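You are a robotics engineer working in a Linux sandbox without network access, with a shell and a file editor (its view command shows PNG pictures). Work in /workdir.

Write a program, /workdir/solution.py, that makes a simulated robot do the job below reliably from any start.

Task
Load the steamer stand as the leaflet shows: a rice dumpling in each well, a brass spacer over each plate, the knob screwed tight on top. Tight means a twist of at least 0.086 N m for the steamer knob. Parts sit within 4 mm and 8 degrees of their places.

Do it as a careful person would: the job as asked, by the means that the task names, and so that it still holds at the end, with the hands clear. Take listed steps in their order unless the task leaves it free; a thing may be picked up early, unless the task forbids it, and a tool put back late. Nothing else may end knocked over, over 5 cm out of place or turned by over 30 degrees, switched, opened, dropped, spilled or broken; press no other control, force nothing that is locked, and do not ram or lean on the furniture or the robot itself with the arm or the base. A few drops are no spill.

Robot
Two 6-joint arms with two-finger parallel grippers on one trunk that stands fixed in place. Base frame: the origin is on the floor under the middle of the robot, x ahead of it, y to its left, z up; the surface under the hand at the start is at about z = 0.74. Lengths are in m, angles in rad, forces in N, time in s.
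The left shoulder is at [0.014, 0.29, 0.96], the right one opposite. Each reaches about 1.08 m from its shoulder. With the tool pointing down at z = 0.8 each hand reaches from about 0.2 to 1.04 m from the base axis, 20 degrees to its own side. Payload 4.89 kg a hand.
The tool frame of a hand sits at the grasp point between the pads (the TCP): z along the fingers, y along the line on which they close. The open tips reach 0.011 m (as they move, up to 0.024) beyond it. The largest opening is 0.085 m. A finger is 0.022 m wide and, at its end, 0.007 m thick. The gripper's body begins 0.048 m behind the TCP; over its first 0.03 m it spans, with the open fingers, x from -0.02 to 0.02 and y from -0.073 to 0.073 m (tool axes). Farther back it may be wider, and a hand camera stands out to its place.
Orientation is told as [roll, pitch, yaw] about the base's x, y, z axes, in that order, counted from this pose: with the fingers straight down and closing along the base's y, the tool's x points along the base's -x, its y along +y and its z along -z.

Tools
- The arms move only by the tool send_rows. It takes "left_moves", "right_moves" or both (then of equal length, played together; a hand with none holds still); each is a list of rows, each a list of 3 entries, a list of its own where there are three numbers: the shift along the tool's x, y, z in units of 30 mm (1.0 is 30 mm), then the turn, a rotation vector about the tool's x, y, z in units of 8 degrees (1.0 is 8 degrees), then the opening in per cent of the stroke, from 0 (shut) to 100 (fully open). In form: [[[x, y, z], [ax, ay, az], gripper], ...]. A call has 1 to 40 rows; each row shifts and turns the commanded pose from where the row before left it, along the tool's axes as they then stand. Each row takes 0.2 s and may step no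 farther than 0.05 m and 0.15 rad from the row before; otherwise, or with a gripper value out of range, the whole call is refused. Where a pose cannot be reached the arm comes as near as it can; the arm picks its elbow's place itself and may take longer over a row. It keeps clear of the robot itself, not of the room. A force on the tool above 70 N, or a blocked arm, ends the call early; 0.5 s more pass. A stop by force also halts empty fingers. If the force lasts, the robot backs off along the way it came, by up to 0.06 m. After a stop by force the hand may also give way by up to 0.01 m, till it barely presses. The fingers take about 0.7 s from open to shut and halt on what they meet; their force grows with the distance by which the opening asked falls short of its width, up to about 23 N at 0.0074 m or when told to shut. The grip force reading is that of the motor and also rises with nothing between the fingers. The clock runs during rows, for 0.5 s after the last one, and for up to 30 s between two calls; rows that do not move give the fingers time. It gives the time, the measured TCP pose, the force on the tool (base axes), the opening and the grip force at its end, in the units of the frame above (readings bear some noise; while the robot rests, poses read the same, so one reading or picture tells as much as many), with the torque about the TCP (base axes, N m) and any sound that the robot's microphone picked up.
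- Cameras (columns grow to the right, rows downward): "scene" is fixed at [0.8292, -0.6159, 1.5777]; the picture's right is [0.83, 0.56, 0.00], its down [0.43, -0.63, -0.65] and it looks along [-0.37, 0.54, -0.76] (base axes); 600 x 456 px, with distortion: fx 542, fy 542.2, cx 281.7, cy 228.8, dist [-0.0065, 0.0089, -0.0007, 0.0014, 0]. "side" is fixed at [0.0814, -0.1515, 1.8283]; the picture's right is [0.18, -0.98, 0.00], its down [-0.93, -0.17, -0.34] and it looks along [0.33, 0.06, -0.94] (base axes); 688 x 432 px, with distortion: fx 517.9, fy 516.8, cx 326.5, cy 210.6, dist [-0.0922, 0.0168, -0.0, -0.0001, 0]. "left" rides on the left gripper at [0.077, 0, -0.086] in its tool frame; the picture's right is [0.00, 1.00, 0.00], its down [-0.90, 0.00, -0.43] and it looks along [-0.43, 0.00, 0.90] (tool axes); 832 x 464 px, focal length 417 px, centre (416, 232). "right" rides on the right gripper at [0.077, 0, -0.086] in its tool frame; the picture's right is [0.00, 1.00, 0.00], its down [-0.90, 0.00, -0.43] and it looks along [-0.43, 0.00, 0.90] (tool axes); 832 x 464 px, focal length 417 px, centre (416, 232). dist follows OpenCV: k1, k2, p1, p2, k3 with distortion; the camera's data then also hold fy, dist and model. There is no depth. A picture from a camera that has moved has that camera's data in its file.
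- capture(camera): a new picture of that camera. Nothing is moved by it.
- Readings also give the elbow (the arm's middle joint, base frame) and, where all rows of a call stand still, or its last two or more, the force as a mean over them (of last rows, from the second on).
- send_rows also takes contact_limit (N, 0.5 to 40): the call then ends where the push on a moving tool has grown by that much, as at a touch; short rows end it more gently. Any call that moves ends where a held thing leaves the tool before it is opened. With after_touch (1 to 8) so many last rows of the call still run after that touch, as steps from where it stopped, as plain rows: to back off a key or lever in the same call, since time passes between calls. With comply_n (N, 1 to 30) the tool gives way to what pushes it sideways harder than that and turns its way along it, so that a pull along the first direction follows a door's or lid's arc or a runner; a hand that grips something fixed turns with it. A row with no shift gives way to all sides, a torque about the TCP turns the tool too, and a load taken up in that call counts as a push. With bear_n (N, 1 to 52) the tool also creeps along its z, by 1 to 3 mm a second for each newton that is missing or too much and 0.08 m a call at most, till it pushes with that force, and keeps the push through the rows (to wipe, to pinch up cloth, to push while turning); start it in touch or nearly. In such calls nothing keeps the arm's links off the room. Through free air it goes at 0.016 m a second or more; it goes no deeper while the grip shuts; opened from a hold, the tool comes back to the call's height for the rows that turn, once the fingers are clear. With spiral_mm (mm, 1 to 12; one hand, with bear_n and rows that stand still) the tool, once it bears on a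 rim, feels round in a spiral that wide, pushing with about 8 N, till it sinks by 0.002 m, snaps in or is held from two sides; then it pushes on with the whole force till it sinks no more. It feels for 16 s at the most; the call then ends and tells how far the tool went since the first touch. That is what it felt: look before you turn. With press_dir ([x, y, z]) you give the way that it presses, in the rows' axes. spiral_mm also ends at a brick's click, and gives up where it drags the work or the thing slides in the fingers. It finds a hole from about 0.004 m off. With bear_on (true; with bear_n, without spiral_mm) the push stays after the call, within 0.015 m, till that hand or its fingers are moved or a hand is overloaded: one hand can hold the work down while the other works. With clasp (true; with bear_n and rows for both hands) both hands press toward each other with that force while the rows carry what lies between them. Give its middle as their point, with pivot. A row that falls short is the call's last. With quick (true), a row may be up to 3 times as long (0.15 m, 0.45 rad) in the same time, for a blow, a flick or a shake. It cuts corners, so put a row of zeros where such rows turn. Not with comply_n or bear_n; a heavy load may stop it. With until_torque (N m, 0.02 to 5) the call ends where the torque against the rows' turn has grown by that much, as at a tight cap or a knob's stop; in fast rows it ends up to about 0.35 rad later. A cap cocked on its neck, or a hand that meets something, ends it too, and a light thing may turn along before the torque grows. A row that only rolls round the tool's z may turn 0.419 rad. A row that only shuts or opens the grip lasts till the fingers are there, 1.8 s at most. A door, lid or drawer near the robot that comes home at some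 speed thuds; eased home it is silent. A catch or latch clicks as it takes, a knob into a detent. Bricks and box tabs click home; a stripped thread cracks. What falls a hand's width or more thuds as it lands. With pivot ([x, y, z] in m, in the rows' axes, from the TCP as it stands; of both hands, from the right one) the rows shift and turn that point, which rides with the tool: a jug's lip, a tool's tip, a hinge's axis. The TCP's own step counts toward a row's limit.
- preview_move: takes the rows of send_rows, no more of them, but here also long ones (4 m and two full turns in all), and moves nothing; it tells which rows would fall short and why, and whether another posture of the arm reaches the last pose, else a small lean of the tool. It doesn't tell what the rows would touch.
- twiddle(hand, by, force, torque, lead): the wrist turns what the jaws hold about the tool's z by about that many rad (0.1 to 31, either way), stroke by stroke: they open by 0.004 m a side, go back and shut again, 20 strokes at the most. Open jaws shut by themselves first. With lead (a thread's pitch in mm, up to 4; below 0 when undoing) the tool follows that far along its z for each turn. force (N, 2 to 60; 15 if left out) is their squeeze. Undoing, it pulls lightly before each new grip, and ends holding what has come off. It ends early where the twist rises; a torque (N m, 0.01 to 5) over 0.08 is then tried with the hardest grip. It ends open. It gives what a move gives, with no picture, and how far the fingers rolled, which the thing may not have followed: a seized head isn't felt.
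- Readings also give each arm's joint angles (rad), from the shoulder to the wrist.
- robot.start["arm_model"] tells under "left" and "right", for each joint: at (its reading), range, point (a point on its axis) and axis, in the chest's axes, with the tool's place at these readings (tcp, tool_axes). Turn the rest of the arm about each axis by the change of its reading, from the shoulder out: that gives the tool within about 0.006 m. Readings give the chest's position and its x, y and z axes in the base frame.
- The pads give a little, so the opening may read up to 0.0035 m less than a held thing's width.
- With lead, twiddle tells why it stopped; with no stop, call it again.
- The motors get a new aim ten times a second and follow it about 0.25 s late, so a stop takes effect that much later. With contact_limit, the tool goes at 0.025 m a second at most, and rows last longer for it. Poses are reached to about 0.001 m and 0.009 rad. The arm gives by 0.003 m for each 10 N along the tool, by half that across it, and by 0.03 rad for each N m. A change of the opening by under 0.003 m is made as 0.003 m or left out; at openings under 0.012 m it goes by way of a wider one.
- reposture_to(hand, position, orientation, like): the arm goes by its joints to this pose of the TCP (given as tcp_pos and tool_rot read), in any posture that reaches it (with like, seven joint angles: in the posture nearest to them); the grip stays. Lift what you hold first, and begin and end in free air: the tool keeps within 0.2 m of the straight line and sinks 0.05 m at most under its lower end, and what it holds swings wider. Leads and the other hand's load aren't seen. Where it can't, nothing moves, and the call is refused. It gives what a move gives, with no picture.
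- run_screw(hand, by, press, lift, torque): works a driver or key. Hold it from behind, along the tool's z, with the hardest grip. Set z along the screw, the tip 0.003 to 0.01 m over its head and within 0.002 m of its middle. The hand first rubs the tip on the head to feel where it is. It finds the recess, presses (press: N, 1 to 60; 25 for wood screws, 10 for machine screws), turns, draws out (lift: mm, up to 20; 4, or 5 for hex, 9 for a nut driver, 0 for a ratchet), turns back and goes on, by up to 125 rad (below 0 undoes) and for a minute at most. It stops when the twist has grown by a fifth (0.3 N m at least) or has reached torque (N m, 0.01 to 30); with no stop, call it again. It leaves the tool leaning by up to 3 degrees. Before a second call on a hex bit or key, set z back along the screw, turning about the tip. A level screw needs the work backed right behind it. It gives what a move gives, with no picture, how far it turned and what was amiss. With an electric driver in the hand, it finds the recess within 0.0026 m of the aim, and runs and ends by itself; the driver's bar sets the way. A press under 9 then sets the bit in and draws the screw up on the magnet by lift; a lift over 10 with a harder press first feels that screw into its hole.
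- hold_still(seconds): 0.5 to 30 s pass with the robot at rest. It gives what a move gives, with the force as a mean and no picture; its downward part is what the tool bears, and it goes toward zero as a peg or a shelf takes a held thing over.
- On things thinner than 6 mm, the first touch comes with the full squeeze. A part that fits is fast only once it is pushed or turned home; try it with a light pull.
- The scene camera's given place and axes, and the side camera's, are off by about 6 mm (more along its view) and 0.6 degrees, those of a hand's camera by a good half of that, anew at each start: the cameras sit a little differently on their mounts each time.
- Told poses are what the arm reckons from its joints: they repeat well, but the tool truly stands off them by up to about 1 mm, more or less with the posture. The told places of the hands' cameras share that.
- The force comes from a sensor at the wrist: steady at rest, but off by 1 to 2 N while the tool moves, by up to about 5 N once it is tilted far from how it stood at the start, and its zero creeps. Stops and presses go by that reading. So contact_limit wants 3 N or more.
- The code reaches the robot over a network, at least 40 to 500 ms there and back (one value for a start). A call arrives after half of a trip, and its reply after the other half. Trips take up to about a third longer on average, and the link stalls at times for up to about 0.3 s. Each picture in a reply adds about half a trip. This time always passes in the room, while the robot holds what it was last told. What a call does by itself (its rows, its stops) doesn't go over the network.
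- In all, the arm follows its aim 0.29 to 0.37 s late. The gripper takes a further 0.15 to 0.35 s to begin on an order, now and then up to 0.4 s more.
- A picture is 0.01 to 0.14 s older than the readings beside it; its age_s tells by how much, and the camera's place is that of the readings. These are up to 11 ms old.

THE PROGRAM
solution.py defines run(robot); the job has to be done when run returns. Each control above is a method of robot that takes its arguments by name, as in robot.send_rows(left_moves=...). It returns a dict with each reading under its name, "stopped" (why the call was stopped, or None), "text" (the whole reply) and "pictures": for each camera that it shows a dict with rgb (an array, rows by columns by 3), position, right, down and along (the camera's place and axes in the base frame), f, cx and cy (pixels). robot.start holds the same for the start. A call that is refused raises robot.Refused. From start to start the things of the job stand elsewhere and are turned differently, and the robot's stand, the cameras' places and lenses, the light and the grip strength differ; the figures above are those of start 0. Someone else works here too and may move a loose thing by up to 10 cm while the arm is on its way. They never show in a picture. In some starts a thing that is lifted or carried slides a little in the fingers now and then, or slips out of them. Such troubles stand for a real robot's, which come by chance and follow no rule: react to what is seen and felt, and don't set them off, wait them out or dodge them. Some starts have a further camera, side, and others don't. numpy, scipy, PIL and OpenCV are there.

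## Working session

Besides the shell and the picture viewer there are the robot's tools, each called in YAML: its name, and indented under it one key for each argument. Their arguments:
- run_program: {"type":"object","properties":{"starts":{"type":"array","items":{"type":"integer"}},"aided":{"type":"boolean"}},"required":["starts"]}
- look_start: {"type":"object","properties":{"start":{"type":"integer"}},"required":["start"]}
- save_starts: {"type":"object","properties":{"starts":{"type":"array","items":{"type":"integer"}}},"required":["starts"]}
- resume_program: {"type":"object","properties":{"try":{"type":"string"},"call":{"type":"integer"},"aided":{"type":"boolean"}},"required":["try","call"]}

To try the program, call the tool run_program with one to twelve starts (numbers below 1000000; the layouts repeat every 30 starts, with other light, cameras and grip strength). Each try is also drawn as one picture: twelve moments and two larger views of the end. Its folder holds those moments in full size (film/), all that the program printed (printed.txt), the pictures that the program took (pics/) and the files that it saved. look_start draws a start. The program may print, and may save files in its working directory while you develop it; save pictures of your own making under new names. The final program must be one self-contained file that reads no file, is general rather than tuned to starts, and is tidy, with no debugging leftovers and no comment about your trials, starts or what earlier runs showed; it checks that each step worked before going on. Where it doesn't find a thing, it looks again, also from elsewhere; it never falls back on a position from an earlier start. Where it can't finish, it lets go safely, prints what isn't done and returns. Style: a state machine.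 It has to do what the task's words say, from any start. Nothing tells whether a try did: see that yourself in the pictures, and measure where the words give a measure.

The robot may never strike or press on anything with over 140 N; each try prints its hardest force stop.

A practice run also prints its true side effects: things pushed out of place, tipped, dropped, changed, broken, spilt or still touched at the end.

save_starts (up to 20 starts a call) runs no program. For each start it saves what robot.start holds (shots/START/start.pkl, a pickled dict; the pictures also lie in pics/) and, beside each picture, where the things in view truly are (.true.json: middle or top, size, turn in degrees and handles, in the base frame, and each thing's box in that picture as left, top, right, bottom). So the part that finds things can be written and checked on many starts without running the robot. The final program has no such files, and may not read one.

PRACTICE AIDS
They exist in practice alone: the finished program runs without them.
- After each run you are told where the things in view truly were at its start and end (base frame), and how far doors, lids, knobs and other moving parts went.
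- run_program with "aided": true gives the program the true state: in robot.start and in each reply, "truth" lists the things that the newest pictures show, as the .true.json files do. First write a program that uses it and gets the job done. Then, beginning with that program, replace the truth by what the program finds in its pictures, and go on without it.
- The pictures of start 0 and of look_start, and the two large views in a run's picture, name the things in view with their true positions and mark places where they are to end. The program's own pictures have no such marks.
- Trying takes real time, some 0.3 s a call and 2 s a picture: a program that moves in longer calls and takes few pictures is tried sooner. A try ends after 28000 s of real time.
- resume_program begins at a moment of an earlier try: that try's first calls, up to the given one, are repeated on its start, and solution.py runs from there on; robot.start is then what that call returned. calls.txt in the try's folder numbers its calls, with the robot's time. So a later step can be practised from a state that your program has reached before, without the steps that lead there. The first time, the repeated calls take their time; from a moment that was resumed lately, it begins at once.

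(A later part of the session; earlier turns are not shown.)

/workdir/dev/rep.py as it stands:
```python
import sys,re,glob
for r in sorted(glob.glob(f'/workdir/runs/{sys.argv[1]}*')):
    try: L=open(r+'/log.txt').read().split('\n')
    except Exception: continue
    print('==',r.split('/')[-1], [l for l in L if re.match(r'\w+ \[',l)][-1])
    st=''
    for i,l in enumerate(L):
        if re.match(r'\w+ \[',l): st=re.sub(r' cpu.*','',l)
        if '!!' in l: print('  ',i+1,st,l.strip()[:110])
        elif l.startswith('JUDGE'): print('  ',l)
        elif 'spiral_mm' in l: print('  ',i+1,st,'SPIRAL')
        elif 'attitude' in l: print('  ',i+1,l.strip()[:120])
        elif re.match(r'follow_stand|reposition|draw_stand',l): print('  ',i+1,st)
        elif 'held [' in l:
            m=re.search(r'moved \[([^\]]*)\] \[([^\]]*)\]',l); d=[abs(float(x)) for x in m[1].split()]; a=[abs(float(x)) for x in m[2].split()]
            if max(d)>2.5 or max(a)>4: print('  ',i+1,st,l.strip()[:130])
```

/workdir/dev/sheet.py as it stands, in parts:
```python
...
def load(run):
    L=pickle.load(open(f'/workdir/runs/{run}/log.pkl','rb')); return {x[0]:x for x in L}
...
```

run_program:
  starts: [0,29,6,7,8,9]
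  aided: true

```text
start 0: the program ran to its end; ended at 993 s after 559 calls; force stops 0; side effects: none; picture: runs/032_start0/film.png
truly, at the start (base frame, m): steamer stand middle [0.45, 0.025, 0.819], turned -78.0 degrees; steamer plate middle [0.38, 0.379, 0.762], turned -93.0 degrees; rice dumpling middle [0.393, -0.126, 0.761], turned -34.0 degrees; rice dumpling middle [0.423, -0.21, 0.761], turned 42.0 degrees; rice dumpling middle [0.42, -0.297, 0.761], turned 164.0 degrees; brass spacer middle [0.319, -0.126, 0.753], turned 49.0 degrees; steamer plate middle [0.372, 0.209, 0.762], turned -73.0 degrees; rice dumpling middle [0.476, -0.134, 0.761], turned 70.0 degrees; rice dumpling middle [0.513, -0.228, 0.761], turned -139.0 degrees; rice dumpling middle [0.489, -0.297, 0.761], turned 164.0 degrees; brass spacer middle [0.336, -0.209, 0.753], turned -153.0 degrees; steamer plate middle [0.538, 0.287, 0.762], turned -53.0 degrees; rice dumpling middle [0.558, -0.153, 0.761], turned 90.0 degrees; rice dumpling middle [0.581, -0.257, 0.761], turned -99.0 degrees; rice dumpling middle [0.557, -0.32, 0.761], turned 120.0 degrees; brass spacer middle [0.342, -0.249, 0.753], turned 90.0 degrees
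truly, at the end (base frame, m): steamer stand middle [0.448, 0.024, 0.819], turned -79.0 degrees; steamer plate middle [0.448, 0.024, 0.812], turned -62.0 degrees; rice dumpling middle [0.483, 0.003, 0.864], turned -67.0 degrees; rice dumpling middle [0.411, 0.004, 0.864], turned -153.0 degrees; steamer plate middle [0.447, 0.025, 0.858], turned -122.0 degrees; rice dumpling middle [0.446, -0.019, 0.818], turned 67.0 degrees; rice dumpling middle [0.485, 0.001, 0.772], turned -37.0 degrees; steamer plate middle [0.448, 0.025, 0.766], turned -122.0 degrees; rice dumpling middle [0.45, 0.068, 0.772], turned 6.0 degrees; rice dumpling middle [0.411, 0.048, 0.818], turned -112.0 degrees; rice dumpling middle [0.449, 0.067, 0.864], turned -94.0 degrees; brass spacer middle [0.448, 0.024, 0.881], turned 166.0 degrees; steamer knob middle [0.448, 0.024, 0.904], turned 40.0 degrees; folded red t-shirt middle [0.462, -0.619, 0.771], turned -89.0 degrees; folded teal t-shirt middle [0.465, -0.614, 0.75], turned -91.0 degrees; blue napkin middle [0.642, 0.569, 0.754], its own corners [[0.664, 0.6, 0.741], [0.717, 0.548, 0.742], [0.69, 0.517, 0.749], [0.55, 0.652, 0.741]], 33% lying open
plate of tier 1: done
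dumpling of tier 1: it is off the middle of its well
dumpling of tier 1: done
spacer of tier 1: done
plate of tier 2: done
dumpling of tier 2: done
spacer of tier 2: done
plate of tier 3: done
dumpling of tier 3: the fingers do not hold the part
dumpling of tier 3: done
spacer of tier 3: done
knob: done
The steamer stand is loaded; the knob was tightened with 0.17 N m.

start 29: the program ran to its end; ended at 1254 s after 666 calls; force stops 0; side effects: none; picture: runs/032_start29/film.png
truly, at the start (base frame, m): steamer stand middle [0.503, -0.05, 0.819], turned -93.0 degrees; steamer plate middle [0.37, 0.328, 0.762], turned -96.0 degrees; rice dumpling middle [0.42, -0.203, 0.761], turned 90.0 degrees; rice dumpling middle [0.42, -0.275, 0.761], turned 127.0 degrees; rice dumpling middle [0.429, -0.368, 0.761], turned -96.0 degrees; brass spacer middle [0.319, -0.201, 0.753], turned -156.0 degrees; steamer plate middle [0.353, 0.158, 0.762], turned -76.0 degrees; rice dumpling middle [0.489, -0.203, 0.761], turned 90.0 degrees; rice dumpling middle [0.501, -0.257, 0.761], turned -76.0 degrees; rice dumpling middle [0.489, -0.347, 0.761], turned 164.0 degrees; brass spacer middle [0.342, -0.245, 0.753], turned 90.0 degrees; steamer plate middle [0.523, 0.227, 0.762], turned -56.0 degrees; rice dumpling middle [0.583, -0.182, 0.761], turned 106.0 degrees; rice dumpling middle [0.582, -0.261, 0.761], turned -156.0 degrees; rice dumpling middle [0.579, -0.364, 0.761], turned -159.0 degrees; brass spacer middle [0.282, -0.285, 0.749], turned -39.0 degrees
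truly, at the end (base frame, m): steamer stand middle [0.504, -0.049, 0.819], turned -92.0 degrees; steamer plate middle [0.504, -0.049, 0.812], turned 179.0 degrees; rice dumpling middle [0.467, -0.027, 0.818], turned 36.0 degrees; rice dumpling middle [0.538, -0.073, 0.864], turned 122.0 degrees; steamer plate middle [0.503, -0.05, 0.858], turned -123.0 degrees; rice dumpling middle [0.54, -0.028, 0.818], turned 107.0 degrees; rice dumpling middle [0.542, -0.071, 0.772], turned 85.0 degrees; rice dumpling middle [0.467, -0.071, 0.772], turned -158.0 degrees; steamer plate middle [0.504, -0.049, 0.766], turned -119.0 degrees; rice dumpling middle [0.465, -0.068, 0.864], turned 123.0 degrees; rice dumpling middle [0.501, -0.006, 0.772], turned 130.0 degrees; rice dumpling middle [0.505, -0.008, 0.864], turned -83.0 degrees; brass spacer middle [0.482, -0.264, 0.753], turned -36.0 degrees; steamer knob middle [0.342, -0.357, 0.758], turned 90.0 degrees; folded red t-shirt middle [0.462, -0.669, 0.771], turned -89.0 degrees; folded teal t-shirt middle [0.465, -0.664, 0.75], turned -91.0 degrees
plate of tier 1: done
dumpling of tier 1: stopped in row 5 (right hand): the held thing left the tool; the commanded pose is now the measured one
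dumpling of tier 1: done
spacer of tier 1: done
plate of tier 2: done
dumpling of tier 2: done
spacer of tier 2: done
plate of tier 3: done
dumpling of tier 3: the part is not where it was
dumpling of tier 3: it is first set on a free spot of the tray
dumpling of tier 3: done
spacer of tier 3: it is first set on a free spot of the tray
spacer of tier 3: the part is not where it was
spacer of tier 3: the part is not where it was
spacer of tier 3: the part is not where it was
Stopped because no spacer is to be seen. Not done: the spacer of tier 3, the knob.

start 6: the program ran to its end; ended at 995 s after 567 calls; force stops 0; side effects: none; picture: runs/032_start6/film.png
truly, at the start (base frame, m): steamer stand middle [0.462, 0.059, 0.819], turned -171.0 degrees; steamer plate middle [0.305, 0.494, 0.762], turned -144.0 degrees; rice dumpling middle [0.356, -0.1, 0.761], turned 88.0 degrees; rice dumpling middle [0.354, -0.172, 0.761], turned 125.0 degrees; rice dumpling middle [0.332, -0.236, 0.761], turned -22.0 degrees; brass spacer middle [0.279, -0.085, 0.753], turned 88.0 degrees; steamer plate middle [0.318, 0.247, 0.762], turned -68.0 degrees; rice dumpling middle [0.425, -0.102, 0.761], turned 88.0 degrees; rice dumpling middle [0.421, -0.16, 0.761], turned 47.0 degrees; rice dumpling middle [0.431, -0.231, 0.761], turned -173.0 degrees; brass spacer middle [0.277, -0.139, 0.753], turned 88.0 degrees; steamer plate middle [0.519, 0.421, 0.762], turned 79.0 degrees; rice dumpling middle [0.494, -0.105, 0.761], turned 88.0 degrees; rice dumpling middle [0.518, -0.157, 0.761], turned -86.0 degrees; rice dumpling middle [0.489, -0.249, 0.761], turned 162.0 degrees; brass spacer middle [0.275, -0.193, 0.753], turned 88.0 degrees
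truly, at the end (base frame, m): steamer stand middle [0.461, 0.059, 0.819], turned -171.0 degrees; steamer plate middle [0.46, 0.059, 0.858], turned 119.0 degrees; rice dumpling middle [0.423, 0.037, 0.772], turned 144.0 degrees; rice dumpling middle [0.462, 0.101, 0.864], turned 37.0 degrees; steamer plate middle [0.461, 0.059, 0.812], turned 179.0 degrees; rice dumpling middle [0.498, 0.079, 0.818], turned 98.0 degrees; rice dumpling middle [0.46, 0.016, 0.818], turned 97.0 degrees; rice dumpling middle [0.46, 0.103, 0.772], turned 102.0 degrees; brass spacer middle [0.461, 0.059, 0.881], turned -74.0 degrees; steamer plate middle [0.461, 0.059, 0.766], turned -1.0 degrees; rice dumpling middle [0.423, 0.038, 0.864], turned 138.0 degrees; rice dumpling middle [0.496, 0.036, 0.864], turned -95.0 degrees; rice dumpling middle [0.424, 0.08, 0.818], turned 150.0 degrees; steamer knob middle [0.461, 0.059, 0.904], turned -58.0 degrees; folded red t-shirt middle [0.412, -0.569, 0.771], turned -89.0 degrees; folded teal t-shirt middle [0.415, -0.565, 0.75], turned -91.0 degrees
plate of tier 1: done
dumpling of tier 1: done
spacer of tier 1: done
plate of tier 2: stopped in row 5 (left hand): the held thing left the tool; the commanded pose is now the measured one
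plate of tier 2: it is not seen in its place
plate of tier 2: done
dumpling of tier 2: done
spacer of tier 2: the right hand fell short of its pose
spacer of tier 2: done
plate of tier 3: done
dumpling of tier 3: done
spacer of tier 3: stopped in row 5 (right hand): the held thing left the tool; the commanded pose is now the measured one
spacer of tier 3: it is not seen in its place
spacer of tier 3: done
knob: it is first set on a free spot of the tray
knob: the fingers do not hold the part
knob: it is not seen in its place
knob: done
The steamer stand is loaded; the knob was tightened with 0.17 N m.

start 7: the program ran to its end; ended at 1046 s after 547 calls; force stops 0; side effects: none; picture: runs/032_start7/film.png
truly, at the start (base frame, m): steamer stand middle [0.45, 0.034, 0.819], turned -89.0 degrees; steamer plate middle [0.315, 0.492, 0.762], turned -171.0 degrees; rice dumpling middle [0.37, -0.103, 0.761], turned 90.0 degrees; rice dumpling middle [0.355, -0.17, 0.761], turned -29.0 degrees; rice dumpling middle [0.37, -0.247, 0.761], turned 164.0 degrees; brass spacer middle [0.325, -0.108, 0.753], turned -75.0 degrees; steamer plate middle [0.302, 0.251, 0.762], turned -74.0 degrees; rice dumpling middle [0.453, -0.099, 0.761], turned -156.0 degrees; rice dumpling middle [0.439, -0.175, 0.761], turned 127.0 degrees; rice dumpling middle [0.439, -0.247, 0.761], turned 164.0 degrees; brass spacer middle [0.292, -0.145, 0.753], turned 90.0 degrees; steamer plate middle [0.497, 0.272, 0.762], turned -1.0 degrees; rice dumpling middle [0.534, -0.077, 0.761], turned 174.0 degrees; rice dumpling middle [0.535, -0.187, 0.761], turned 107.0 degrees; rice dumpling middle [0.531, -0.274, 0.761], turned -89.0 degrees; brass spacer middle [0.292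, -0.199, 0.753], turned 90.0 degrees
truly, at the end (base frame, m): steamer stand middle [0.45, 0.034, 0.819], turned -87.0 degrees; steamer plate middle [0.45, 0.034, 0.812], turned 64.0 degrees; rice dumpling middle [0.488, 0.014, 0.864], turned 51.0 degrees; rice dumpling middle [0.453, -0.009, 0.818], turned 34.0 degrees; rice dumpling middle [0.414, 0.011, 0.772], turned -160.0 degrees; steamer plate middle [0.451, 0.033, 0.858], turned -118.0 degrees; rice dumpling middle [0.49, 0.014, 0.772], turned -43.0 degrees; rice dumpling middle [0.486, 0.057, 0.818], turned 138.0 degrees; rice dumpling middle [0.448, 0.077, 0.772], turned 92.0 degrees; brass spacer middle [0.451, 0.034, 0.881], turned 29.0 degrees; steamer plate middle [0.45, 0.034, 0.766], turned 4.0 degrees; rice dumpling middle [0.414, 0.011, 0.864], turned 116.0 degrees; rice dumpling middle [0.412, 0.053, 0.818], turned 99.0 degrees; rice dumpling middle [0.449, 0.075, 0.864], turned -18.0 degrees; steamer knob middle [0.45, 0.034, 0.904], turned 179.0 degrees; folded red t-shirt middle [0.412, -0.569, 0.771], turned -89.0 degrees
plate of tier 1: done
dumpling of tier 1: the part is not where it was
dumpling of tier 1: the fingers do not hold the part
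dumpling of tier 1: done
spacer of tier 1: done
plate of tier 2: done
dumpling of tier 2: done
spacer of tier 2: done
plate of tier 3: done
dumpling of tier 3: done
spacer of tier 3: done
knob: it is first set on a free spot of the tray
knob: done
The steamer stand is loaded; the knob was tightened with 0.17 N m.

start 8: the program ran to its end; ended at 84 s after 62 calls; force stops 0; side effects: none; picture: runs/032_start8/film.png
truly, at the start (base frame, m): steamer stand middle [0.381, 0.143, 0.819], turned -97.0 degrees; steamer plate middle [0.318, 0.505, 0.762], turned -93.0 degrees; rice dumpling middle [0.381, -0.003, 0.761], turned -6.0 degrees; rice dumpling middle [0.349, -0.073, 0.761], turned 126.0 degrees; rice dumpling middle [0.324, -0.147, 0.761], turned 135.0 degrees; brass spacer middle [0.273, 0.013, 0.753], turned 89.0 degrees; steamer plate middle [0.309, 0.336, 0.762], turned -73.0 degrees; rice dumpling middle [0.437, 0.026, 0.761], turned 6.0 degrees; rice dumpling middle [0.415, -0.06, 0.761], turned -72.0 degrees; rice dumpling middle [0.392, -0.174, 0.761], turned 133.0 degrees; brass spacer middle [0.272, -0.041, 0.753], turned 89.0 degrees; steamer plate middle [0.475, 0.412, 0.762], turned -53.0 degrees; rice dumpling middle [0.489, -0.005, 0.761], turned 89.0 degrees; rice dumpling middle [0.487, -0.077, 0.761], turned 126.0 degrees; rice dumpling middle [0.502, -0.147, 0.761], turned 66.0 degrees; brass spacer middle [0.255, -0.103, 0.753], turned 147.0 degrees
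truly, at the end (base frame, m): steamer stand middle [0.381, 0.143, 0.819], turned -97.0 degrees; steamer plate middle [0.318, 0.505, 0.762], turned -93.0 degrees; rice dumpling middle [0.381, -0.003, 0.761], turned -6.0 degrees; rice dumpling middle [0.349, -0.073, 0.761], turned 126.0 degrees; rice dumpling middle [0.324, -0.147, 0.761], turned 135.0 degrees; brass spacer middle [0.273, 0.013, 0.753], turned 89.0 degrees; steamer plate middle [0.309, 0.336, 0.762], turned -73.0 degrees; rice dumpling middle [0.437, 0.026, 0.761], turned 6.0 degrees; rice dumpling middle [0.415, -0.06, 0.761], turned -72.0 degrees; rice dumpling middle [0.392, -0.174, 0.761], turned 133.0 degrees; brass spacer middle [0.272, -0.041, 0.753], turned 89.0 degrees; steamer plate middle [0.382, 0.142, 0.766], turned -119.0 degrees; rice dumpling middle [0.489, -0.005, 0.761], turned 89.0 degrees; rice dumpling middle [0.487, -0.077, 0.761], turned 126.0 degrees; rice dumpling middle [0.502, -0.147, 0.761], turned 66.0 degrees; brass spacer middle [0.255, -0.103, 0.753], turned 147.0 degrees
plate of tier 1: the left hand fell short of its pose
plate of tier 1: the left hand fell short of its pose
plate of tier 1: the left hand fell short of its pose
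plate of tier 1: the left hand fell short of its pose
plate of tier 1: the left hand fell short of its pose
plate of tier 1: the left hand fell short of its pose
plate of tier 1: the left hand fell short of its pose
plate of tier 1: the left hand fell short of its pose
plate of tier 1: the left hand fell short of its pose
plate of tier 1: the left hand fell short of its pose
plate of tier 1: the left hand fell short of its pose
plate of tier 1: the left hand fell short of its pose
plate of tier 1: the left hand fell short of its pose
While clearing away: the left hand fell short of its pose
Stopped because too many tries. Not done: the plate of tier 1, the dumplings of tier 1, the spacer of tier 1, the plate of tier 2, the dumplings of tier 2, the spacer of tier 2, the plate of tier 3, the dumplings of tier 3, the spacer of tier 3, the knob.

start 9: the program ran to its end; ended at 1403 s after 762 calls; force stops 0; side effects: none; picture: runs/032_start9/film.png
truly, at the start (base frame, m): steamer stand middle [0.385, 0.065, 0.819], turned 166.0 degrees; steamer plate middle [0.316, 0.42, 0.762], turned -90.0 degrees; rice dumpling middle [0.365, -0.078, 0.761], turned -175.0 degrees; rice dumpling middle [0.356, -0.171, 0.761], turned 126.0 degrees; rice dumpling middle [0.361, -0.252, 0.761], turned -138.0 degrees; brass spacer middle [0.28, -0.085, 0.753], turned 89.0 degrees; steamer plate middle [0.316, 0.25, 0.762], turned -70.0 degrees; rice dumpling middle [0.426, -0.101, 0.761], turned 89.0 degrees; rice dumpling middle [0.425, -0.173, 0.761], turned 126.0 degrees; rice dumpling middle [0.423, -0.245, 0.761], turned 163.0 degrees; brass spacer middle [0.253, -0.139, 0.753], turned 102.0 degrees; steamer plate middle [0.478, 0.335, 0.762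], turned -50.0 degrees; rice dumpling middle [0.487, -0.088, 0.761], turned -139.0 degrees; rice dumpling middle [0.493, -0.174, 0.761], turned 126.0 degrees; rice dumpling middle [0.494, -0.279, 0.762], turned -124.0 degrees; brass spacer middle [0.297, -0.154, 0.753], turned 136.0 degrees
truly, at the end (base frame, m): steamer stand middle [0.385, 0.065, 0.819], turned 166.0 degrees; steamer plate middle [0.386, 0.065, 0.812], turned 179.0 degrees; rice dumpling middle [0.387, 0.107, 0.864], turned 173.0 degrees; rice dumpling middle [0.348, 0.045, 0.772], turned 142.0 degrees; rice dumpling middle [0.348, 0.045, 0.864], turned -133.0 degrees; steamer plate middle [0.385, 0.065, 0.858], turned -122.0 degrees; rice dumpling middle [0.385, 0.107, 0.772], turned 76.0 degrees; brass spacer middle [0.45, -0.215, 0.753], turned 56.0 degrees; steamer plate middle [0.386, 0.065, 0.766], turned -122.0 degrees; rice dumpling middle [0.349, 0.086, 0.818], turned 148.0 degrees; rice dumpling middle [0.421, 0.043, 0.864], turned -136.0 degrees; steamer knob middle [0.246, -0.246, 0.758], turned -41.0 degrees; folded red t-shirt middle [0.412, -0.569, 0.771], turned -89.0 degrees; folded teal t-shirt middle [0.415, -0.565, 0.75], turned -91.0 degrees; blue napkin middle [0.593, 0.619, 0.754], its own corners [[0.614, 0.649, 0.741], [0.668, 0.597, 0.742], [0.64, 0.567, 0.749], [0.501, 0.701, 0.741]], 33% lying open; steamer plate board middle [0.398, 0.335, 0.744], turned -90.0 degrees
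plate of tier 1: done
dumpling of tier 1: done
spacer of tier 1: done
plate of tier 2: stopped in row 4 (left hand): the held thing left the tool; the commanded pose is now the measured one
plate of tier 2: it is not seen in its place
plate of tier 2: done
dumpling of tier 2: done
spacer of tier 2: done
plate of tier 3: done
dumpling of tier 3: done
spacer of tier 3: the fingers do not hold the part
spacer of tier 3: it is not seen in its place
spacer of tier 3: it is first set on a free spot of the tray
spacer of tier 3: the part is not where it was
spacer of tier 3: the part is not where it was
spacer of tier 3: the part is not where it was
spacer of tier 3: the part is not where it was
spacer of tier 3: the part is not where it was
Stopped because no spacer is to be seen. Not done: the spacer of tier 3, the knob.
```

```bash
cd /workdir; python3 dev/rep.py 032 | sed 's/np.float64//g' | cut -c1-210; grep -n "^reposition \[spacer" runs/032_start29/log.txt
```

```text
== 032_start0 finish [knob] t=988.1 call=556 cpu=91
   637 carry [dumpling of tier 3] t=555.4 call=383 !! Trouble the fingers do not hold the part
   726 attitude m=0.86 lean=2 az=-129 at [ 391.1 -154.8  758.7] err=[-1.   0.1  2.2] tilt=0
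   790 attitude m=1.00 lean=0 az=71 at [ 341.  -249.5  753.6] err=[-1.  -0.5  0.6] tilt=0
   JUDGE plates [(0.766, 0, 0), (0.812, 0, 0), (0.858, 0, 0)] dumplings [((1.2), 0), ((1.8), 1), ((0.7), 0), ((0.7), 0), ((0.5), 0), ((1.8), 2), ((0.5), 1), ((1.9), 3), ((0.7), 0)] spacers [(0.789, 1.0, 0), (0.
== 032_start29 give_up [spacer of tier 3] t=1240.5 call=663 cpu=337
   53 aim [plate of tier 1] t=50.6 call=37 held [20.2  0.3 34. ] moved [-0.3  0.4 -0.1] [-0.3 -0.2  6.5] err=[1.7 0.8 1.2] tilt=0 dyaw=-0.5
   175 carry [dumpling of tier 1] t=171.9 call=120 !! Trouble stopped in row 5 (right hand): the held thing left the tool; the commanded pose is now the measured
   598 thread [plate of tier 3] t=566.8 call=364 SPIRAL
   713 attitude m=0.95 lean=2 az=-95 at [ 424.7 -259.3  758.5] err=[-0.3  0.6  2. ] tilt=0
   720 pick [dumpling of tier 3] t=712.6 call=445 !! Trouble the part is not where it was
   740 attitude m=0.89 lean=35 az=7 at [ 374.2 -259.2  760.4] err=[0.8 1.1 1.1] tilt=41
   741 reposition [dumpling of tier 3] t=751.9 call=464
   773 attitude m=0.88 lean=2 az=-176 at [ 582.4 -270.6  758.5] err=[0.3 1.3 2. ] tilt=0
   827 reposition [spacer of tier 3] t=859.4 call=529
   854 attitude m=0.99 lean=0 az=110 at [ 481.3 -263.1  753.7] err=[-0.7  0.9  0.7] tilt=0
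   861 pick [spacer of tier 3] t=909.9 call=558 !! Trouble the part is not where it was
   876 pick [spacer of tier 3] t=922.8 call=566 !! Trouble the part is not where it was
   891 pick [spacer of tier 3] t=935.4 call=574 !! Trouble the part is not where it was
   1056 find_part [spacer of tier 3] t=944.8 call=577 !! Defeat no spacer is to be seen
   JUDGE plates [(0.766, 0, 0), (0.812, -2, 0), (0.858, -4, 0)] dumplings [((1.6), 2), ((0.6), 0), ((2.3), 3), ((0.6), 0), ((1.4), 1), ((1.2), 0), ((0.7), 1), ((1.3), 1), ((0.5), 1)] spacers [(0.753, 216.1, 0),
== 032_start6 finish [knob] t=990.3 call=564 cpu=109
   286 carry [plate of tier 2] t=246.3 call=181 !! Trouble stopped in row 5 (left hand): the held thing left the tool; the commanded pose is now the measured 
   327 thread [plate of tier 2] t=277.6 call=203 SPIRAL
   490 pick [spacer of tier 2] t=413.4 call=303 !! Trouble the right hand fell short of its pose
   745 carry [spacer of tier 3] t=630.0 call=452 !! Trouble stopped in row 5 (right hand): the held thing left the tool; the commanded pose is now the measured
   784 attitude m=0.94 lean=1 az=107 at [354.4 -60.8 752.9] err=[ 0.4  1.2 -0.1] tilt=0
   828 reposition [knob] t=703.9 call=503
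   833 reposition [knob] t=703.9 call=503 !! Trouble the fingers do not hold the part
   869 attitude m=0.88 lean=1 az=-53 at [ 357.4 -258.8  760.9]
   JUDGE plates [(0.766, 0, 0), (0.812, 0, 0), (0.858, 0, 0)] dumplings [((0.6), 1), ((1.6), 1), ((2.3), 3), ((0.6), 0), ((0.6), 0), ((1.1), 1), ((1.4), 0), ((0.4), 0), ((1.2), 0)] spacers [(0.789, 1.0, 0), (0.
== 032_start7 finish [knob] t=1040.8 call=544 cpu=98
   108 pick [dumpling of tier 1] t=100.7 call=74 !! Trouble the part is not where it was
   143 aim [dumpling of tier 1] t=135.4 call=94 !! Trouble the fingers do not hold the part
   587 thread [plate of tier 3] t=552.4 call=360 SPIRAL
   703 attitude m=0.93 lean=3 az=-105 at [ 369.5 -105.4  758.7] err=[ 0.4 -0.6  2.2] tilt=0
   792 reposition [knob] t=775.8 call=489
   819 attitude m=0.88 lean=1 az=80 at [ 462.  -207.9  761.2]
   JUDGE plates [(0.766, 0, 0), (0.812, 0, 0), (0.858, -2, 0)] dumplings [((1.1), 2), ((2.3), 2), ((1.1), 1), ((0.6), 0), ((1.1), 0), ((0.4), 0), ((1.1), 0), ((1.1), 0), ((0.7), 1)] spacers [(0.789, 0.0, 0), (0
== 032_start8 give_up [plate of tier 1] t=82.0 call=59 cpu=7
   68 thread [plate of tier 1] t=53.3 call=40 !! Trouble the left hand fell short of its pose
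   72 recover [plate of tier 1] t=68.0 call=46 !! Trouble the left hand fell short of its pose
   75 recover [plate of tier 1] t=70.5 call=48 !! Trouble the left hand fell short of its pose
   78 recover [plate of tier 1] t=71.6 call=49 !! Trouble the left hand fell short of its pose
   81 recover [plate of tier 1] t=72.6 call=50 !! Trouble the left hand fell short of its pose
   84 recover [plate of tier 1] t=73.6 call=51 !! Trouble the left hand fell short of its pose
   87 recover [plate of tier 1] t=74.7 call=52 !! Trouble the left hand fell short of its pose
   90 recover [plate of tier 1] t=75.7 call=53 !! Trouble the left hand fell short of its pose
   93 recover [plate of tier 1] t=76.8 call=54 !! Trouble the left hand fell short of its pose
   96 recover [plate of tier 1] t=77.8 call=55 !! Trouble the left hand fell short of its pose
   99 recover [plate of tier 1] t=78.9 call=56 !! Trouble the left hand fell short of its pose
   102 recover [plate of tier 1] t=79.9 call=57 !! Trouble the left hand fell short of its pose
   105 recover [plate of tier 1] t=81.0 call=58 !! Trouble the left hand fell short of its pose
   JUDGE plates [(0.762, 0, 0), (0.762, -40, 0), (0.766, -26, 0)] dumplings [((128.6), 0), ((193.5), 0), ((268.2), 0), ((97.7), 0), ((181.8), 0), ((296.8), 0), ((144.8), 0), ((210.0), 0), ((281.1), 0)] spacers 
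== 032_start9 give_up [spacer of tier 3] t=1390.2 call=759 cpu=505
   292 carry [plate of tier 2] t=254.5 call=184 !! Trouble stopped in row 4 (left hand): the held thing left the tool; the commanded pose is now the measured 
   717 carry [spacer of tier 3] t=610.9 call=441 !! Trouble the fingers do not hold the part
   753 attitude m=0.83 lean=90 az=-12 at [ 250.  -131.8  754.3] err=[-0.   1.2  0.3] tilt=90
   754 reposition [spacer of tier 3] t=659.3 call=467
   781 attitude m=0.99 lean=0 az=-169 at [ 450.3 -213.7  753.6] err=[0.3 1.3 0.6] tilt=180
   788 pick [spacer of tier 3] t=707.8 call=496 !! Trouble the part is not where it was
   803 pick [spacer of tier 3] t=719.4 call=504 !! Trouble the part is not where it was
   818 pick [spacer of tier 3] t=730.5 call=512 !! Trouble the part is not where it was
   935 attitude m=0.98 lean=0 az=172 at [ 450.2 -213.7  753.7] err=[0.2 1.3 0.7] tilt=180
   942 pick [spacer of tier 3] t=919.1 call=589 !! Trouble the part is not where it was
   1076 attitude m=0.98 lean=0 az=-147 at [ 450.3 -213.7  753.6] err=[0.3 1.3 0.6] tilt=180
   1083 pick [spacer of tier 3] t=1139.6 call=676 !! Trouble the part is not where it was
   1233 find_part [spacer of tier 3] t=1148.7 call=679 !! Defeat no spacer is to be seen
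   JUDGE plates [(0.766, 0, 0), (0.812, 1, 0), (0.858, 0, 0)] dumplings [((0.5), 0), ((0.5), 1), ((2.5), 4), ((0.6), 0), ((1.1), 1), ((0.6), 0), ((0.7), 1), ((0.5), 0), ((0.5), 1)] spacers [(0.753, 287.2, 180),
827:reposition [spacer of tier 3] t=859.4 call=529 cpu=105
```

```bash
cd /workdir; grep -v "look\|detect" runs/032_start8/log.txt | sed -n 20,75p | cut -c1-330
```

```text
      fit plate m=0.92 sh=1.00 sp=18 p=[473.6 411.7 747.3] lean=0.1 err=[-1.4 -0.3 -0.7] tilt=0 dyaw=-0.2 OK
    #24 t=31.2 l [423.9 470.4 960.5] w=85.2 g=0.1 Fz=-0.5 
      fit plate m=0.91 sh=1.00 sp=18 p=[478.2 411.4 747.5] lean=0.2 err=[ 3.1 -0.6 -0.5] tilt=0 dyaw=-0.1 OK
      mount [-0.3 -0.4 -1.7  2.8 -3.2  0.2]
find_part [plate of tier 1] t=31.2 call=25 cpu=4
    #27 t=34.1 l [ 372.7  419.7 1050.1] w=85.2 g=0.0 Fz=1.4 
plan [plate of tier 1] t=34.1 call=28 cpu=6
      grasp p=[470.8 410.1 787. ] yaw=20 twist=4 well=None seat_yaw=-30 gap=30.0
pick [plate of tier 1] t=34.1 call=30 cpu=6
    #31 t=39.5 l [467.9 409.4 831.2] w=42.4 g=0.1 Fz=-2.1 
      fit plate m=0.85 sh=0.84 sp=14 p=[476.1 411.8 748.6] lean=0.0 err=[ 1.1 -0.2  0.6] tilt=0 dyaw=-0.3 OK
    #33 t=41.0 l [470.1 409.3 814.7] w=42.4 g=0.1 Fz=-2.1 
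    #34 t=43.1 l [470.  410.1 787. ] w=42.4 g=0.1 Fz=-1.4 contact_limit=3.5 
    #35 t=45.2 l [470.  410.1 787.1] w=22.3 g=40.8 Fz=-1.1 
carry [plate of tier 1] t=45.2 call=35 cpu=6
    #36 t=47.1 l [469.9 410.6 833.8] w=22.3 g=40.6 Fz=-3.3 
    #37 t=50.6 l [309.5 165.7 962.9] w=22.3 g=39.9 Fz=-3.5 
aim [plate of tier 1] t=50.6 call=37 cpu=6
      fit plate m=0.67 sh=1.00 sp=9 p=[315.4 164.8 924.6] lean=0.3 err=[ 1.3 -0.2  0.6] tilt=0 dyaw=-0.7 OK
      held [19.8  0.  34.2] moved [ 0.1  0.  -0. ] [-0.2 -0.2  3.2] err=[ 1.3 -0.2  0.6] tilt=0 dyaw=-0.7
    #39 t=53.3 l [330.8 199.9 963.4] w=22.3 g=41.2 Fz=-3.3 
      fit plate m=0.64 sh=1.00 sp=7 p=[335.1 196.6 925.2] lean=0.5 err=[1.2 0.7 0.2] tilt=0 dyaw=-0.7 OK
      held [19.9  0.3 34.1] moved [0.1 0.3 0. ] [0.1 0.1 0.2] err=[1.2 0.7 0.2] tilt=0 dyaw=-0.7
      fit stand m=0.87 sh=0.32 sp=0 p=[382.3 143.1 740.2] lean=0.4 err=[0.7 0.2 0.7] tilt=0 OK
      fit stand m=0.86 sh=0.34 sp=0 p=[382.1 142.6 740.3] lean=0.4 err=[ 0.7 -0.1  0.8] tilt=0 OK
      top [382.1 142.9 740.3] yaw=-1.4 err=[0.7 0.  0.8] tilt=0
thread [plate of tier 1] t=53.3 call=40 cpu=7
    #41 t=55.6 l [378. 146. 951.] w=22.3 g=40.8 Fz=-2.8 
    #42 t=57.0 l [377.6 146.6 942.3] w=22.3 g=40.7 Fz=-3.2 
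    #43 t=58.8 l [378.2 146.3 924.9] w=22.3 g=40.7 Fz=-2.9 contact_limit=4 
    #44 t=65.5 l [378.6 145.8 790.9] w=22.3 g=40.9 Fz=-1.6 contact_limit=5 {'stopped': "stopped in row 29 (left hand): TOUCH; the commanded pose now lies on the row's line, as far along as the tool got"}
    #45 t=66.9 l [378.5 145.8 790.9] w=36.4 g=0.1 Fz=-2.1 
    #46 t=68.0 l [374.3 150.4 799.8] w=36.4 g=0.1 Fz=-2.4 {'left hand out of reach, approached as far as the arm can': "row 1 (row 1: the arm would meet the robot's body; short by 0.007 m and 0.0 rad)"}
  !! Trouble the left hand fell short of its pose
recover [plate of tier 1] t=68.0 call=46 cpu=7
    #47 t=69.2 l [374.3 150.2 799.9] w=42.4 g=0.1 Fz=-2.2 
    #48 t=70.5 l [374.1 150.  802. ] w=42.4 g=0.1 Fz=-2.1 {'left hand out of reach, approached as far as the arm can': "row 1 (row 1: the arm would meet the robot's body; short by 0.016 m and 0.0 rad)"}
  !! Trouble the left hand fell short of its pose
recover [plate of tier 1] t=70.5 call=48 cpu=7
    #49 t=71.6 l [374.2 150.  802. ] w=42.4 g=0.1 Fz=-2.2 {'left hand out of reach, approached as far as the arm can': "row 1 (row 1: the arm would meet the robot's body; short by 0.02 m and 0.0 rad)"}
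  !! Trouble the left hand fell short of its pose
recover [plate of tier 1] t=71.6 call=49 cpu=7
    #50 t=72.6 l [374.2 150.  802. ] w=42.4 g=0.1 Fz=-2.0 {'left hand out of reach, approached as far as the arm can': "row 1 (row 1: the arm would meet the robot's body; short by 0.02 m and 0.0 rad)"}
  !! Trouble the left hand fell short of its pose
recover [plate of tier 1] t=72.6 call=50 cpu=7
    #51 t=73.6 l [374.2 150.  802. ] w=42.4 g=0.0 Fz=-2.2 {'left hand out of reach, approached as far as the arm can': "row 1 (row 1: the arm would meet the robot's body; short by 0.02 m and 0.0 rad)"}
  !! Trouble the left hand fell short of its pose
recover [plate of tier 1] t=73.6 call=51 cpu=7
    #52 t=74.7 l [374.2 150.  802. ] w=42.4 g=0.0 Fz=-2.1 {'left hand out of reach, approached as far as the arm can': "row 1 (row 1: the arm would meet the robot's body; short by 0.02 m and 0.0 rad)"}
  !! Trouble the left hand fell short of its pose
recover [plate of tier 1] t=74.7 call=52 cpu=7
    #53 t=75.7 l [374.2 150.  802. ] w=42.4 g=0.0 Fz=-2.2 {'left hand out of reach, approached as far as the arm can': "row 1 (row 1: the arm would meet the robot's body; short by 0.02 m and 0.0 rad)"}
  !! Trouble the left hand fell short of its pose
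recover [plate of tier 1] t=75.7 call=53 cpu=7
    #54 t=76.8 l [374.2 150.  802. ] w=42.4 g=0.0 Fz=-2.1 {'left hand out of reach, approached as far as the arm can': "row 1 (row 1: the arm would meet the robot's body; short by 0.02 m and 0.0 rad)"}
  !! Trouble the left hand fell short of its pose
```

```bash
cd /workdir; python3 - <<'E'
import pickle,glob,numpy as np
s=pickle.load(open(sorted(glob.glob('/workdir/shots/*/start.pkl'))[0],'rb'))
for k,v in s['arm_model']['left'].items(): print(k,np.round(np.array(v),3).tolist())
E
ls dev; grep -h "preview:" runs/0[23]*/log.txt | sed 's/[0-9.]\+ m and [0-9.]\+ rad.*//; s/row [0-9, ]*(row [0-9]*://' | sort | uniq -c | sort -rn | head
```

```text
at [0.338, 0.216, 0.0, 1.644, 1.858, 1.57, 0.338]
range [[-2.967, 2.967], [-1.658, 1.955], [0.0, 0.0], [0.035, 2.862], [-1.152, 4.765], [-2.967, 2.967], [-3.054, 3.054]]
point [[0.06, 0.42, 0.0], [0.014, 0.29, 0.0], [0.014, 0.29, 0.0], [0.144, 0.383, 0.415], [0.498, 0.259, 0.303], [0.456, 0.139, 0.303], [0.55, 0.106, 0.203]]
axis [[0.0, 0.0, -1.0], [0.331, 0.944, 0.0], [0.0, 0.0, 0.0], [0.331, 0.944, 0.0], [-0.331, -0.944, 0.0], [0.944, -0.331, -0.001], [0.001, 0.0, 1.0]]
ba0.py
base.py
build.sh
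crop.py
debug.py
e1.py
e2.py
e3.py
e4.py
e5.py
lib.py
meas.py
meas2.py
mounts.pkl
p11.py
p13.py
p15.py
p16.py
p17.py
p18.py
p19.py
p21.py
p22.py
p23.py
p24.py
p26.py
p27.py
rep.py
sheet.py
sol_026.py
sol_032.py
src_v1
sub.py
summ.py
   1071     preview: right hand would fall short:  joint 3 at its end (1 is at the shoulder); short by 
     12     preview: right hand would fall short:  the arm would meet the robot's body; short by 
     11     preview: left hand would fall short:  the arm would meet the robot's body; short by 
      4     preview: left hand would fall short:  joint 3 at its end (1 is at the shoulder); short by 
      1     preview: right hand would fall short:  the arm would meet the robot's body; short by 0.012 m and 0.244 r
      1     preview: right hand would fall short:  the arm would meet the robot's body; short by 0.01 m and 0.209 ra
      1     preview: right hand would fall short:  the arm would meet the robot's body; short by 0.01 m and 0.2
      1     preview: right hand would fall short:  the arm would meet the robot's body; short by 0.007 m and
      1     preview: right hand would fall short:  the arm would meet the robot's body; short by 0.006 m and 0.14 ra
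      1     preview: right hand would fall short:  the arm would meet the robot's body; short by 0.003 m and 0.052Traceback (most recent call last):
    return bound(*args, **kwds)
numpy._core._exceptions._UFuncOutputCastingError: Cannot cast ufunc 'multiply' output from dtype('float64') to dtype('bool') with casting rule 'same_kind'

During handling of the above exception, another exception occurred:

Traceback (most recent call last):
  File "<stdin>", line 3, in <module>
numpy._core._exceptions._UFuncOutputCastingError: Cannot cast ufunc 'multiply' output from dtype('float64') to dtype('bool') with casting rule 'same_kind'
```

```bash
cd /workdir; sed -n 850,865p runs/032_start29/log.txt | cut -c1-200;  sed -n 778,792p runs/032_start9/log.txt | cut -c1-200; sed -n 484,494p runs/032_start6/log.txt | cut -c1-300; sed -n 822,840p runs/032_start6/log.txt | cut -c1-200; grep -n "def convinces" -A22 src/c_vision.py
```

```text
    #552 t=905.1 r [ 451.4 -316.7  824.4] w=84.7 g=0.1 Fz=0.0 
    #553 look right yaw=60
    #555 t=909.9 r [ 513.  -317.4  823.8] w=84.7 g=0.1 Fz=1.6 
    #556 look right yaw=-240
      attitude m=0.99 lean=0 az=110 at [ 481.3 -263.1  753.7] err=[-0.7  0.9  0.7] tilt=0
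plan [spacer of tier 3] t=909.9 call=556 cpu=117
      grasp p=[ 477.1 -262.9  772. ] yaw=0 twist=-5 well=None seat_yaw=16 gap=30.0
pick [spacer of tier 3] t=909.9 call=558 cpu=117
    #559 t=917.2 r [ 478.1 -263.7  817.6] w=36.5 g=0.1 Fz=-1.7 
    #560 look right yaw=-0
      fit spacer m=1.00 sh=1.00 sp=0 p=[ 482.7 -261.9  743.8] lean=0.1 err=[ 0.7  2.1 -0.2] tilt=0 no
  !! Trouble the part is not where it was
recover [spacer of tier 3] t=917.2 call=560 cpu=117
    #561 t=920.0 r [ 478.4 -263.2  961.3] w=36.5 g=0.1 Fz=-2.3 
find_part [spacer of tier 3] t=920.0 call=561 cpu=117
    #563 t=922.8 r [ 443.4 -275.9 1050.7] w=85.1 g=0.2 Fz=-0.2 
    #491 look right yaw=60
    #493 t=707.8 r [ 481.2 -268.4  824.5] w=85.1 g=0.0 Fz=3.7 
    #494 look right yaw=-240
      attitude m=0.99 lean=0 az=-169 at [ 450.3 -213.7  753.6] err=[0.3 1.3 0.6] tilt=180
plan [spacer of tier 3] t=707.8 call=494 cpu=83
      grasp p=[ 445.6 -214.6  772. ] yaw=10 twist=-0 well=None seat_yaw=48 gap=26.3
pick [spacer of tier 3] t=707.8 call=496 cpu=83
    #497 t=714.3 r [ 446.1 -216.3  817.6] w=35.6 g=0.1 Fz=1.8 
    #498 look right yaw=10
      fit spacer m=0.95 sh=1.00 sp=0 p=[ 451.2 -213.7  743.8] lean=0.0 err=[ 1.2  1.3 -0.2] tilt=180 no
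  !! Trouble the part is not where it was
recover [spacer of tier 3] t=714.3 call=498 cpu=83
    #499 t=716.9 r [ 446.4 -216.5  961.3] w=35.6 g=0.0 Fz=2.4 
find_part [spacer of tier 3] t=716.9 call=499 cpu=83
    #501 t=719.4 r [ 379.6 -171.8 1051.2] w=85.1 g=0.0 Fz=0.1 
pick [spacer of tier 2] t=413.4 call=303 cpu=40
    #304 t=420.7 r [ 276.3 -146.1  817.8] w=36.3 g=0.1 Fz=-0.5 
    #305 look right yaw=-260
      fit spacer m=1.00 sh=1.00 sp=0 p=[ 276.8 -138.   743.6] lean=0.1 err=[-0.2  1.  -0.4] tilt=0 OK
    #306 t=421.9 r [ 278.5 -143.9  799.9] w=36.3 g=0.1 Fz=0.2 
    #307 t=423.8 r [ 278.8 -144.1  774.6] w=36.3 g=0.0 Fz=0.1 contact_limit=3.5 {'right hand out of reach, approached as far as the arm can': "row 6 (row 6: the arm would meet the robot's body; short by 0.004 m and 0.0 rad)"}
  !! Trouble the right hand fell short of its pose
recover [spacer of tier 2] t=423.8 call=307 cpu=40
    #308 t=426.6 r [ 278.4 -144.3  961. ] w=36.3 g=0.0 Fz=0.4 
find_part [spacer of tier 2] t=426.6 call=308 cpu=40
    #310 t=430.4 r [ 377.9 -173.  1050.4] w=85.0 g=0.0 Fz=0.0 
    #503 look right yaw=-0
      detect dumpling 
      detect spacer 
      detect knob 0.93@0.273,-0.251
plan [knob] t=703.9 call=503 cpu=83
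      grasp p=[354.3 -66.2 775. ] yaw=90 twist=75 well=None seat_yaw=40 gap=4.3
reposition [knob] t=703.9 call=503 cpu=83
    #505 t=710.3 r [ 273.6 -250.5  823.5] w=46.4 g=0.1 Fz=-0.8 
    #506 t=711.2 r [ 275.8 -251.1  805.4] w=46.4 g=0.0 Fz=0.3 
    #507 t=713.2 r [ 276.  -250.2  778.3] w=46.4 g=0.1 Fz=-0.5 contact_limit=3.5 
    #508 t=715.4 r [ 276.1 -250.2  778.3] w=0.0 g=35.4 Fz=-0.4 
  !! Trouble the fingers do not hold the part
recover [knob] t=715.4 call=508 cpu=84
    #509 t=717.0 r [ 276.1 -250.2  778.3] w=46.0 g=0.1 Fz=-0.4 
    #510 t=719.7 r [ 275.2 -251.   960.5] w=46.0 g=0.0 Fz=-0.2 
check_rod [knob] t=719.7 call=510 cpu=84
    #511 look right yaw=12
      fit plate m=0.00 sh=0.00 sp=0 p=[460.1  60.3 844.6] lean=0.4 err=[-0.8  1.3  0.6] tilt=0 dyaw=-5.1 no
    #513 t=722.3 r [ 403.5   16.  1025.7] w=84.6 g=0.0 Fz=-0.7 
320:def convinces(s):
321-    """Whether the sighting really shows its part."""
322-    if s.shape.name not in TUMBLES:
323-        return s.shown > 0.15 and (s.match > (0.7 if len(s.shape.spots) else 0.6) or s.match > 0.4 and s.spots >= 4)
324-    if s.match < 0.52 or s.shown < 0.6:
325-        return False
326-    if s.shape.name == "knob":
327-        return has_dark_edge(s)
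328-    colour = colour_at(s.view, s.pose.place(circle(0.66 * s.shape.radius, 0.65 * s.shape.height, 16)))
329-    return is_brass(colour) if s.shape.name == "spacer" else colour.min() > max(25, 0.62 * colour.max())
330-
331-
332-def shows_rod(view, pos, foot):
333-    """Whether the rod rises from a stand or plate that stands on the level foot at pos."""
334-    end = Pose(pos + UP * (ROD_TOP - foot))
335-    return search(ROD_END, view, end, doubt(0.002, 0.002), 0.003).match > 0.55
336-
337-
338-def detect(shape, view, z, play=0.003):
339-    """All the convincing sightings of an upright shape whose foot is within about play of the level z."""
340-    plate = len(shape.spots) > 0
341-    spread = doubt(0.004, play, 5 if plate else 0.2)
342-    found = [search(shape, view, pose, spread, 0.004 if plate else 0.002)
```

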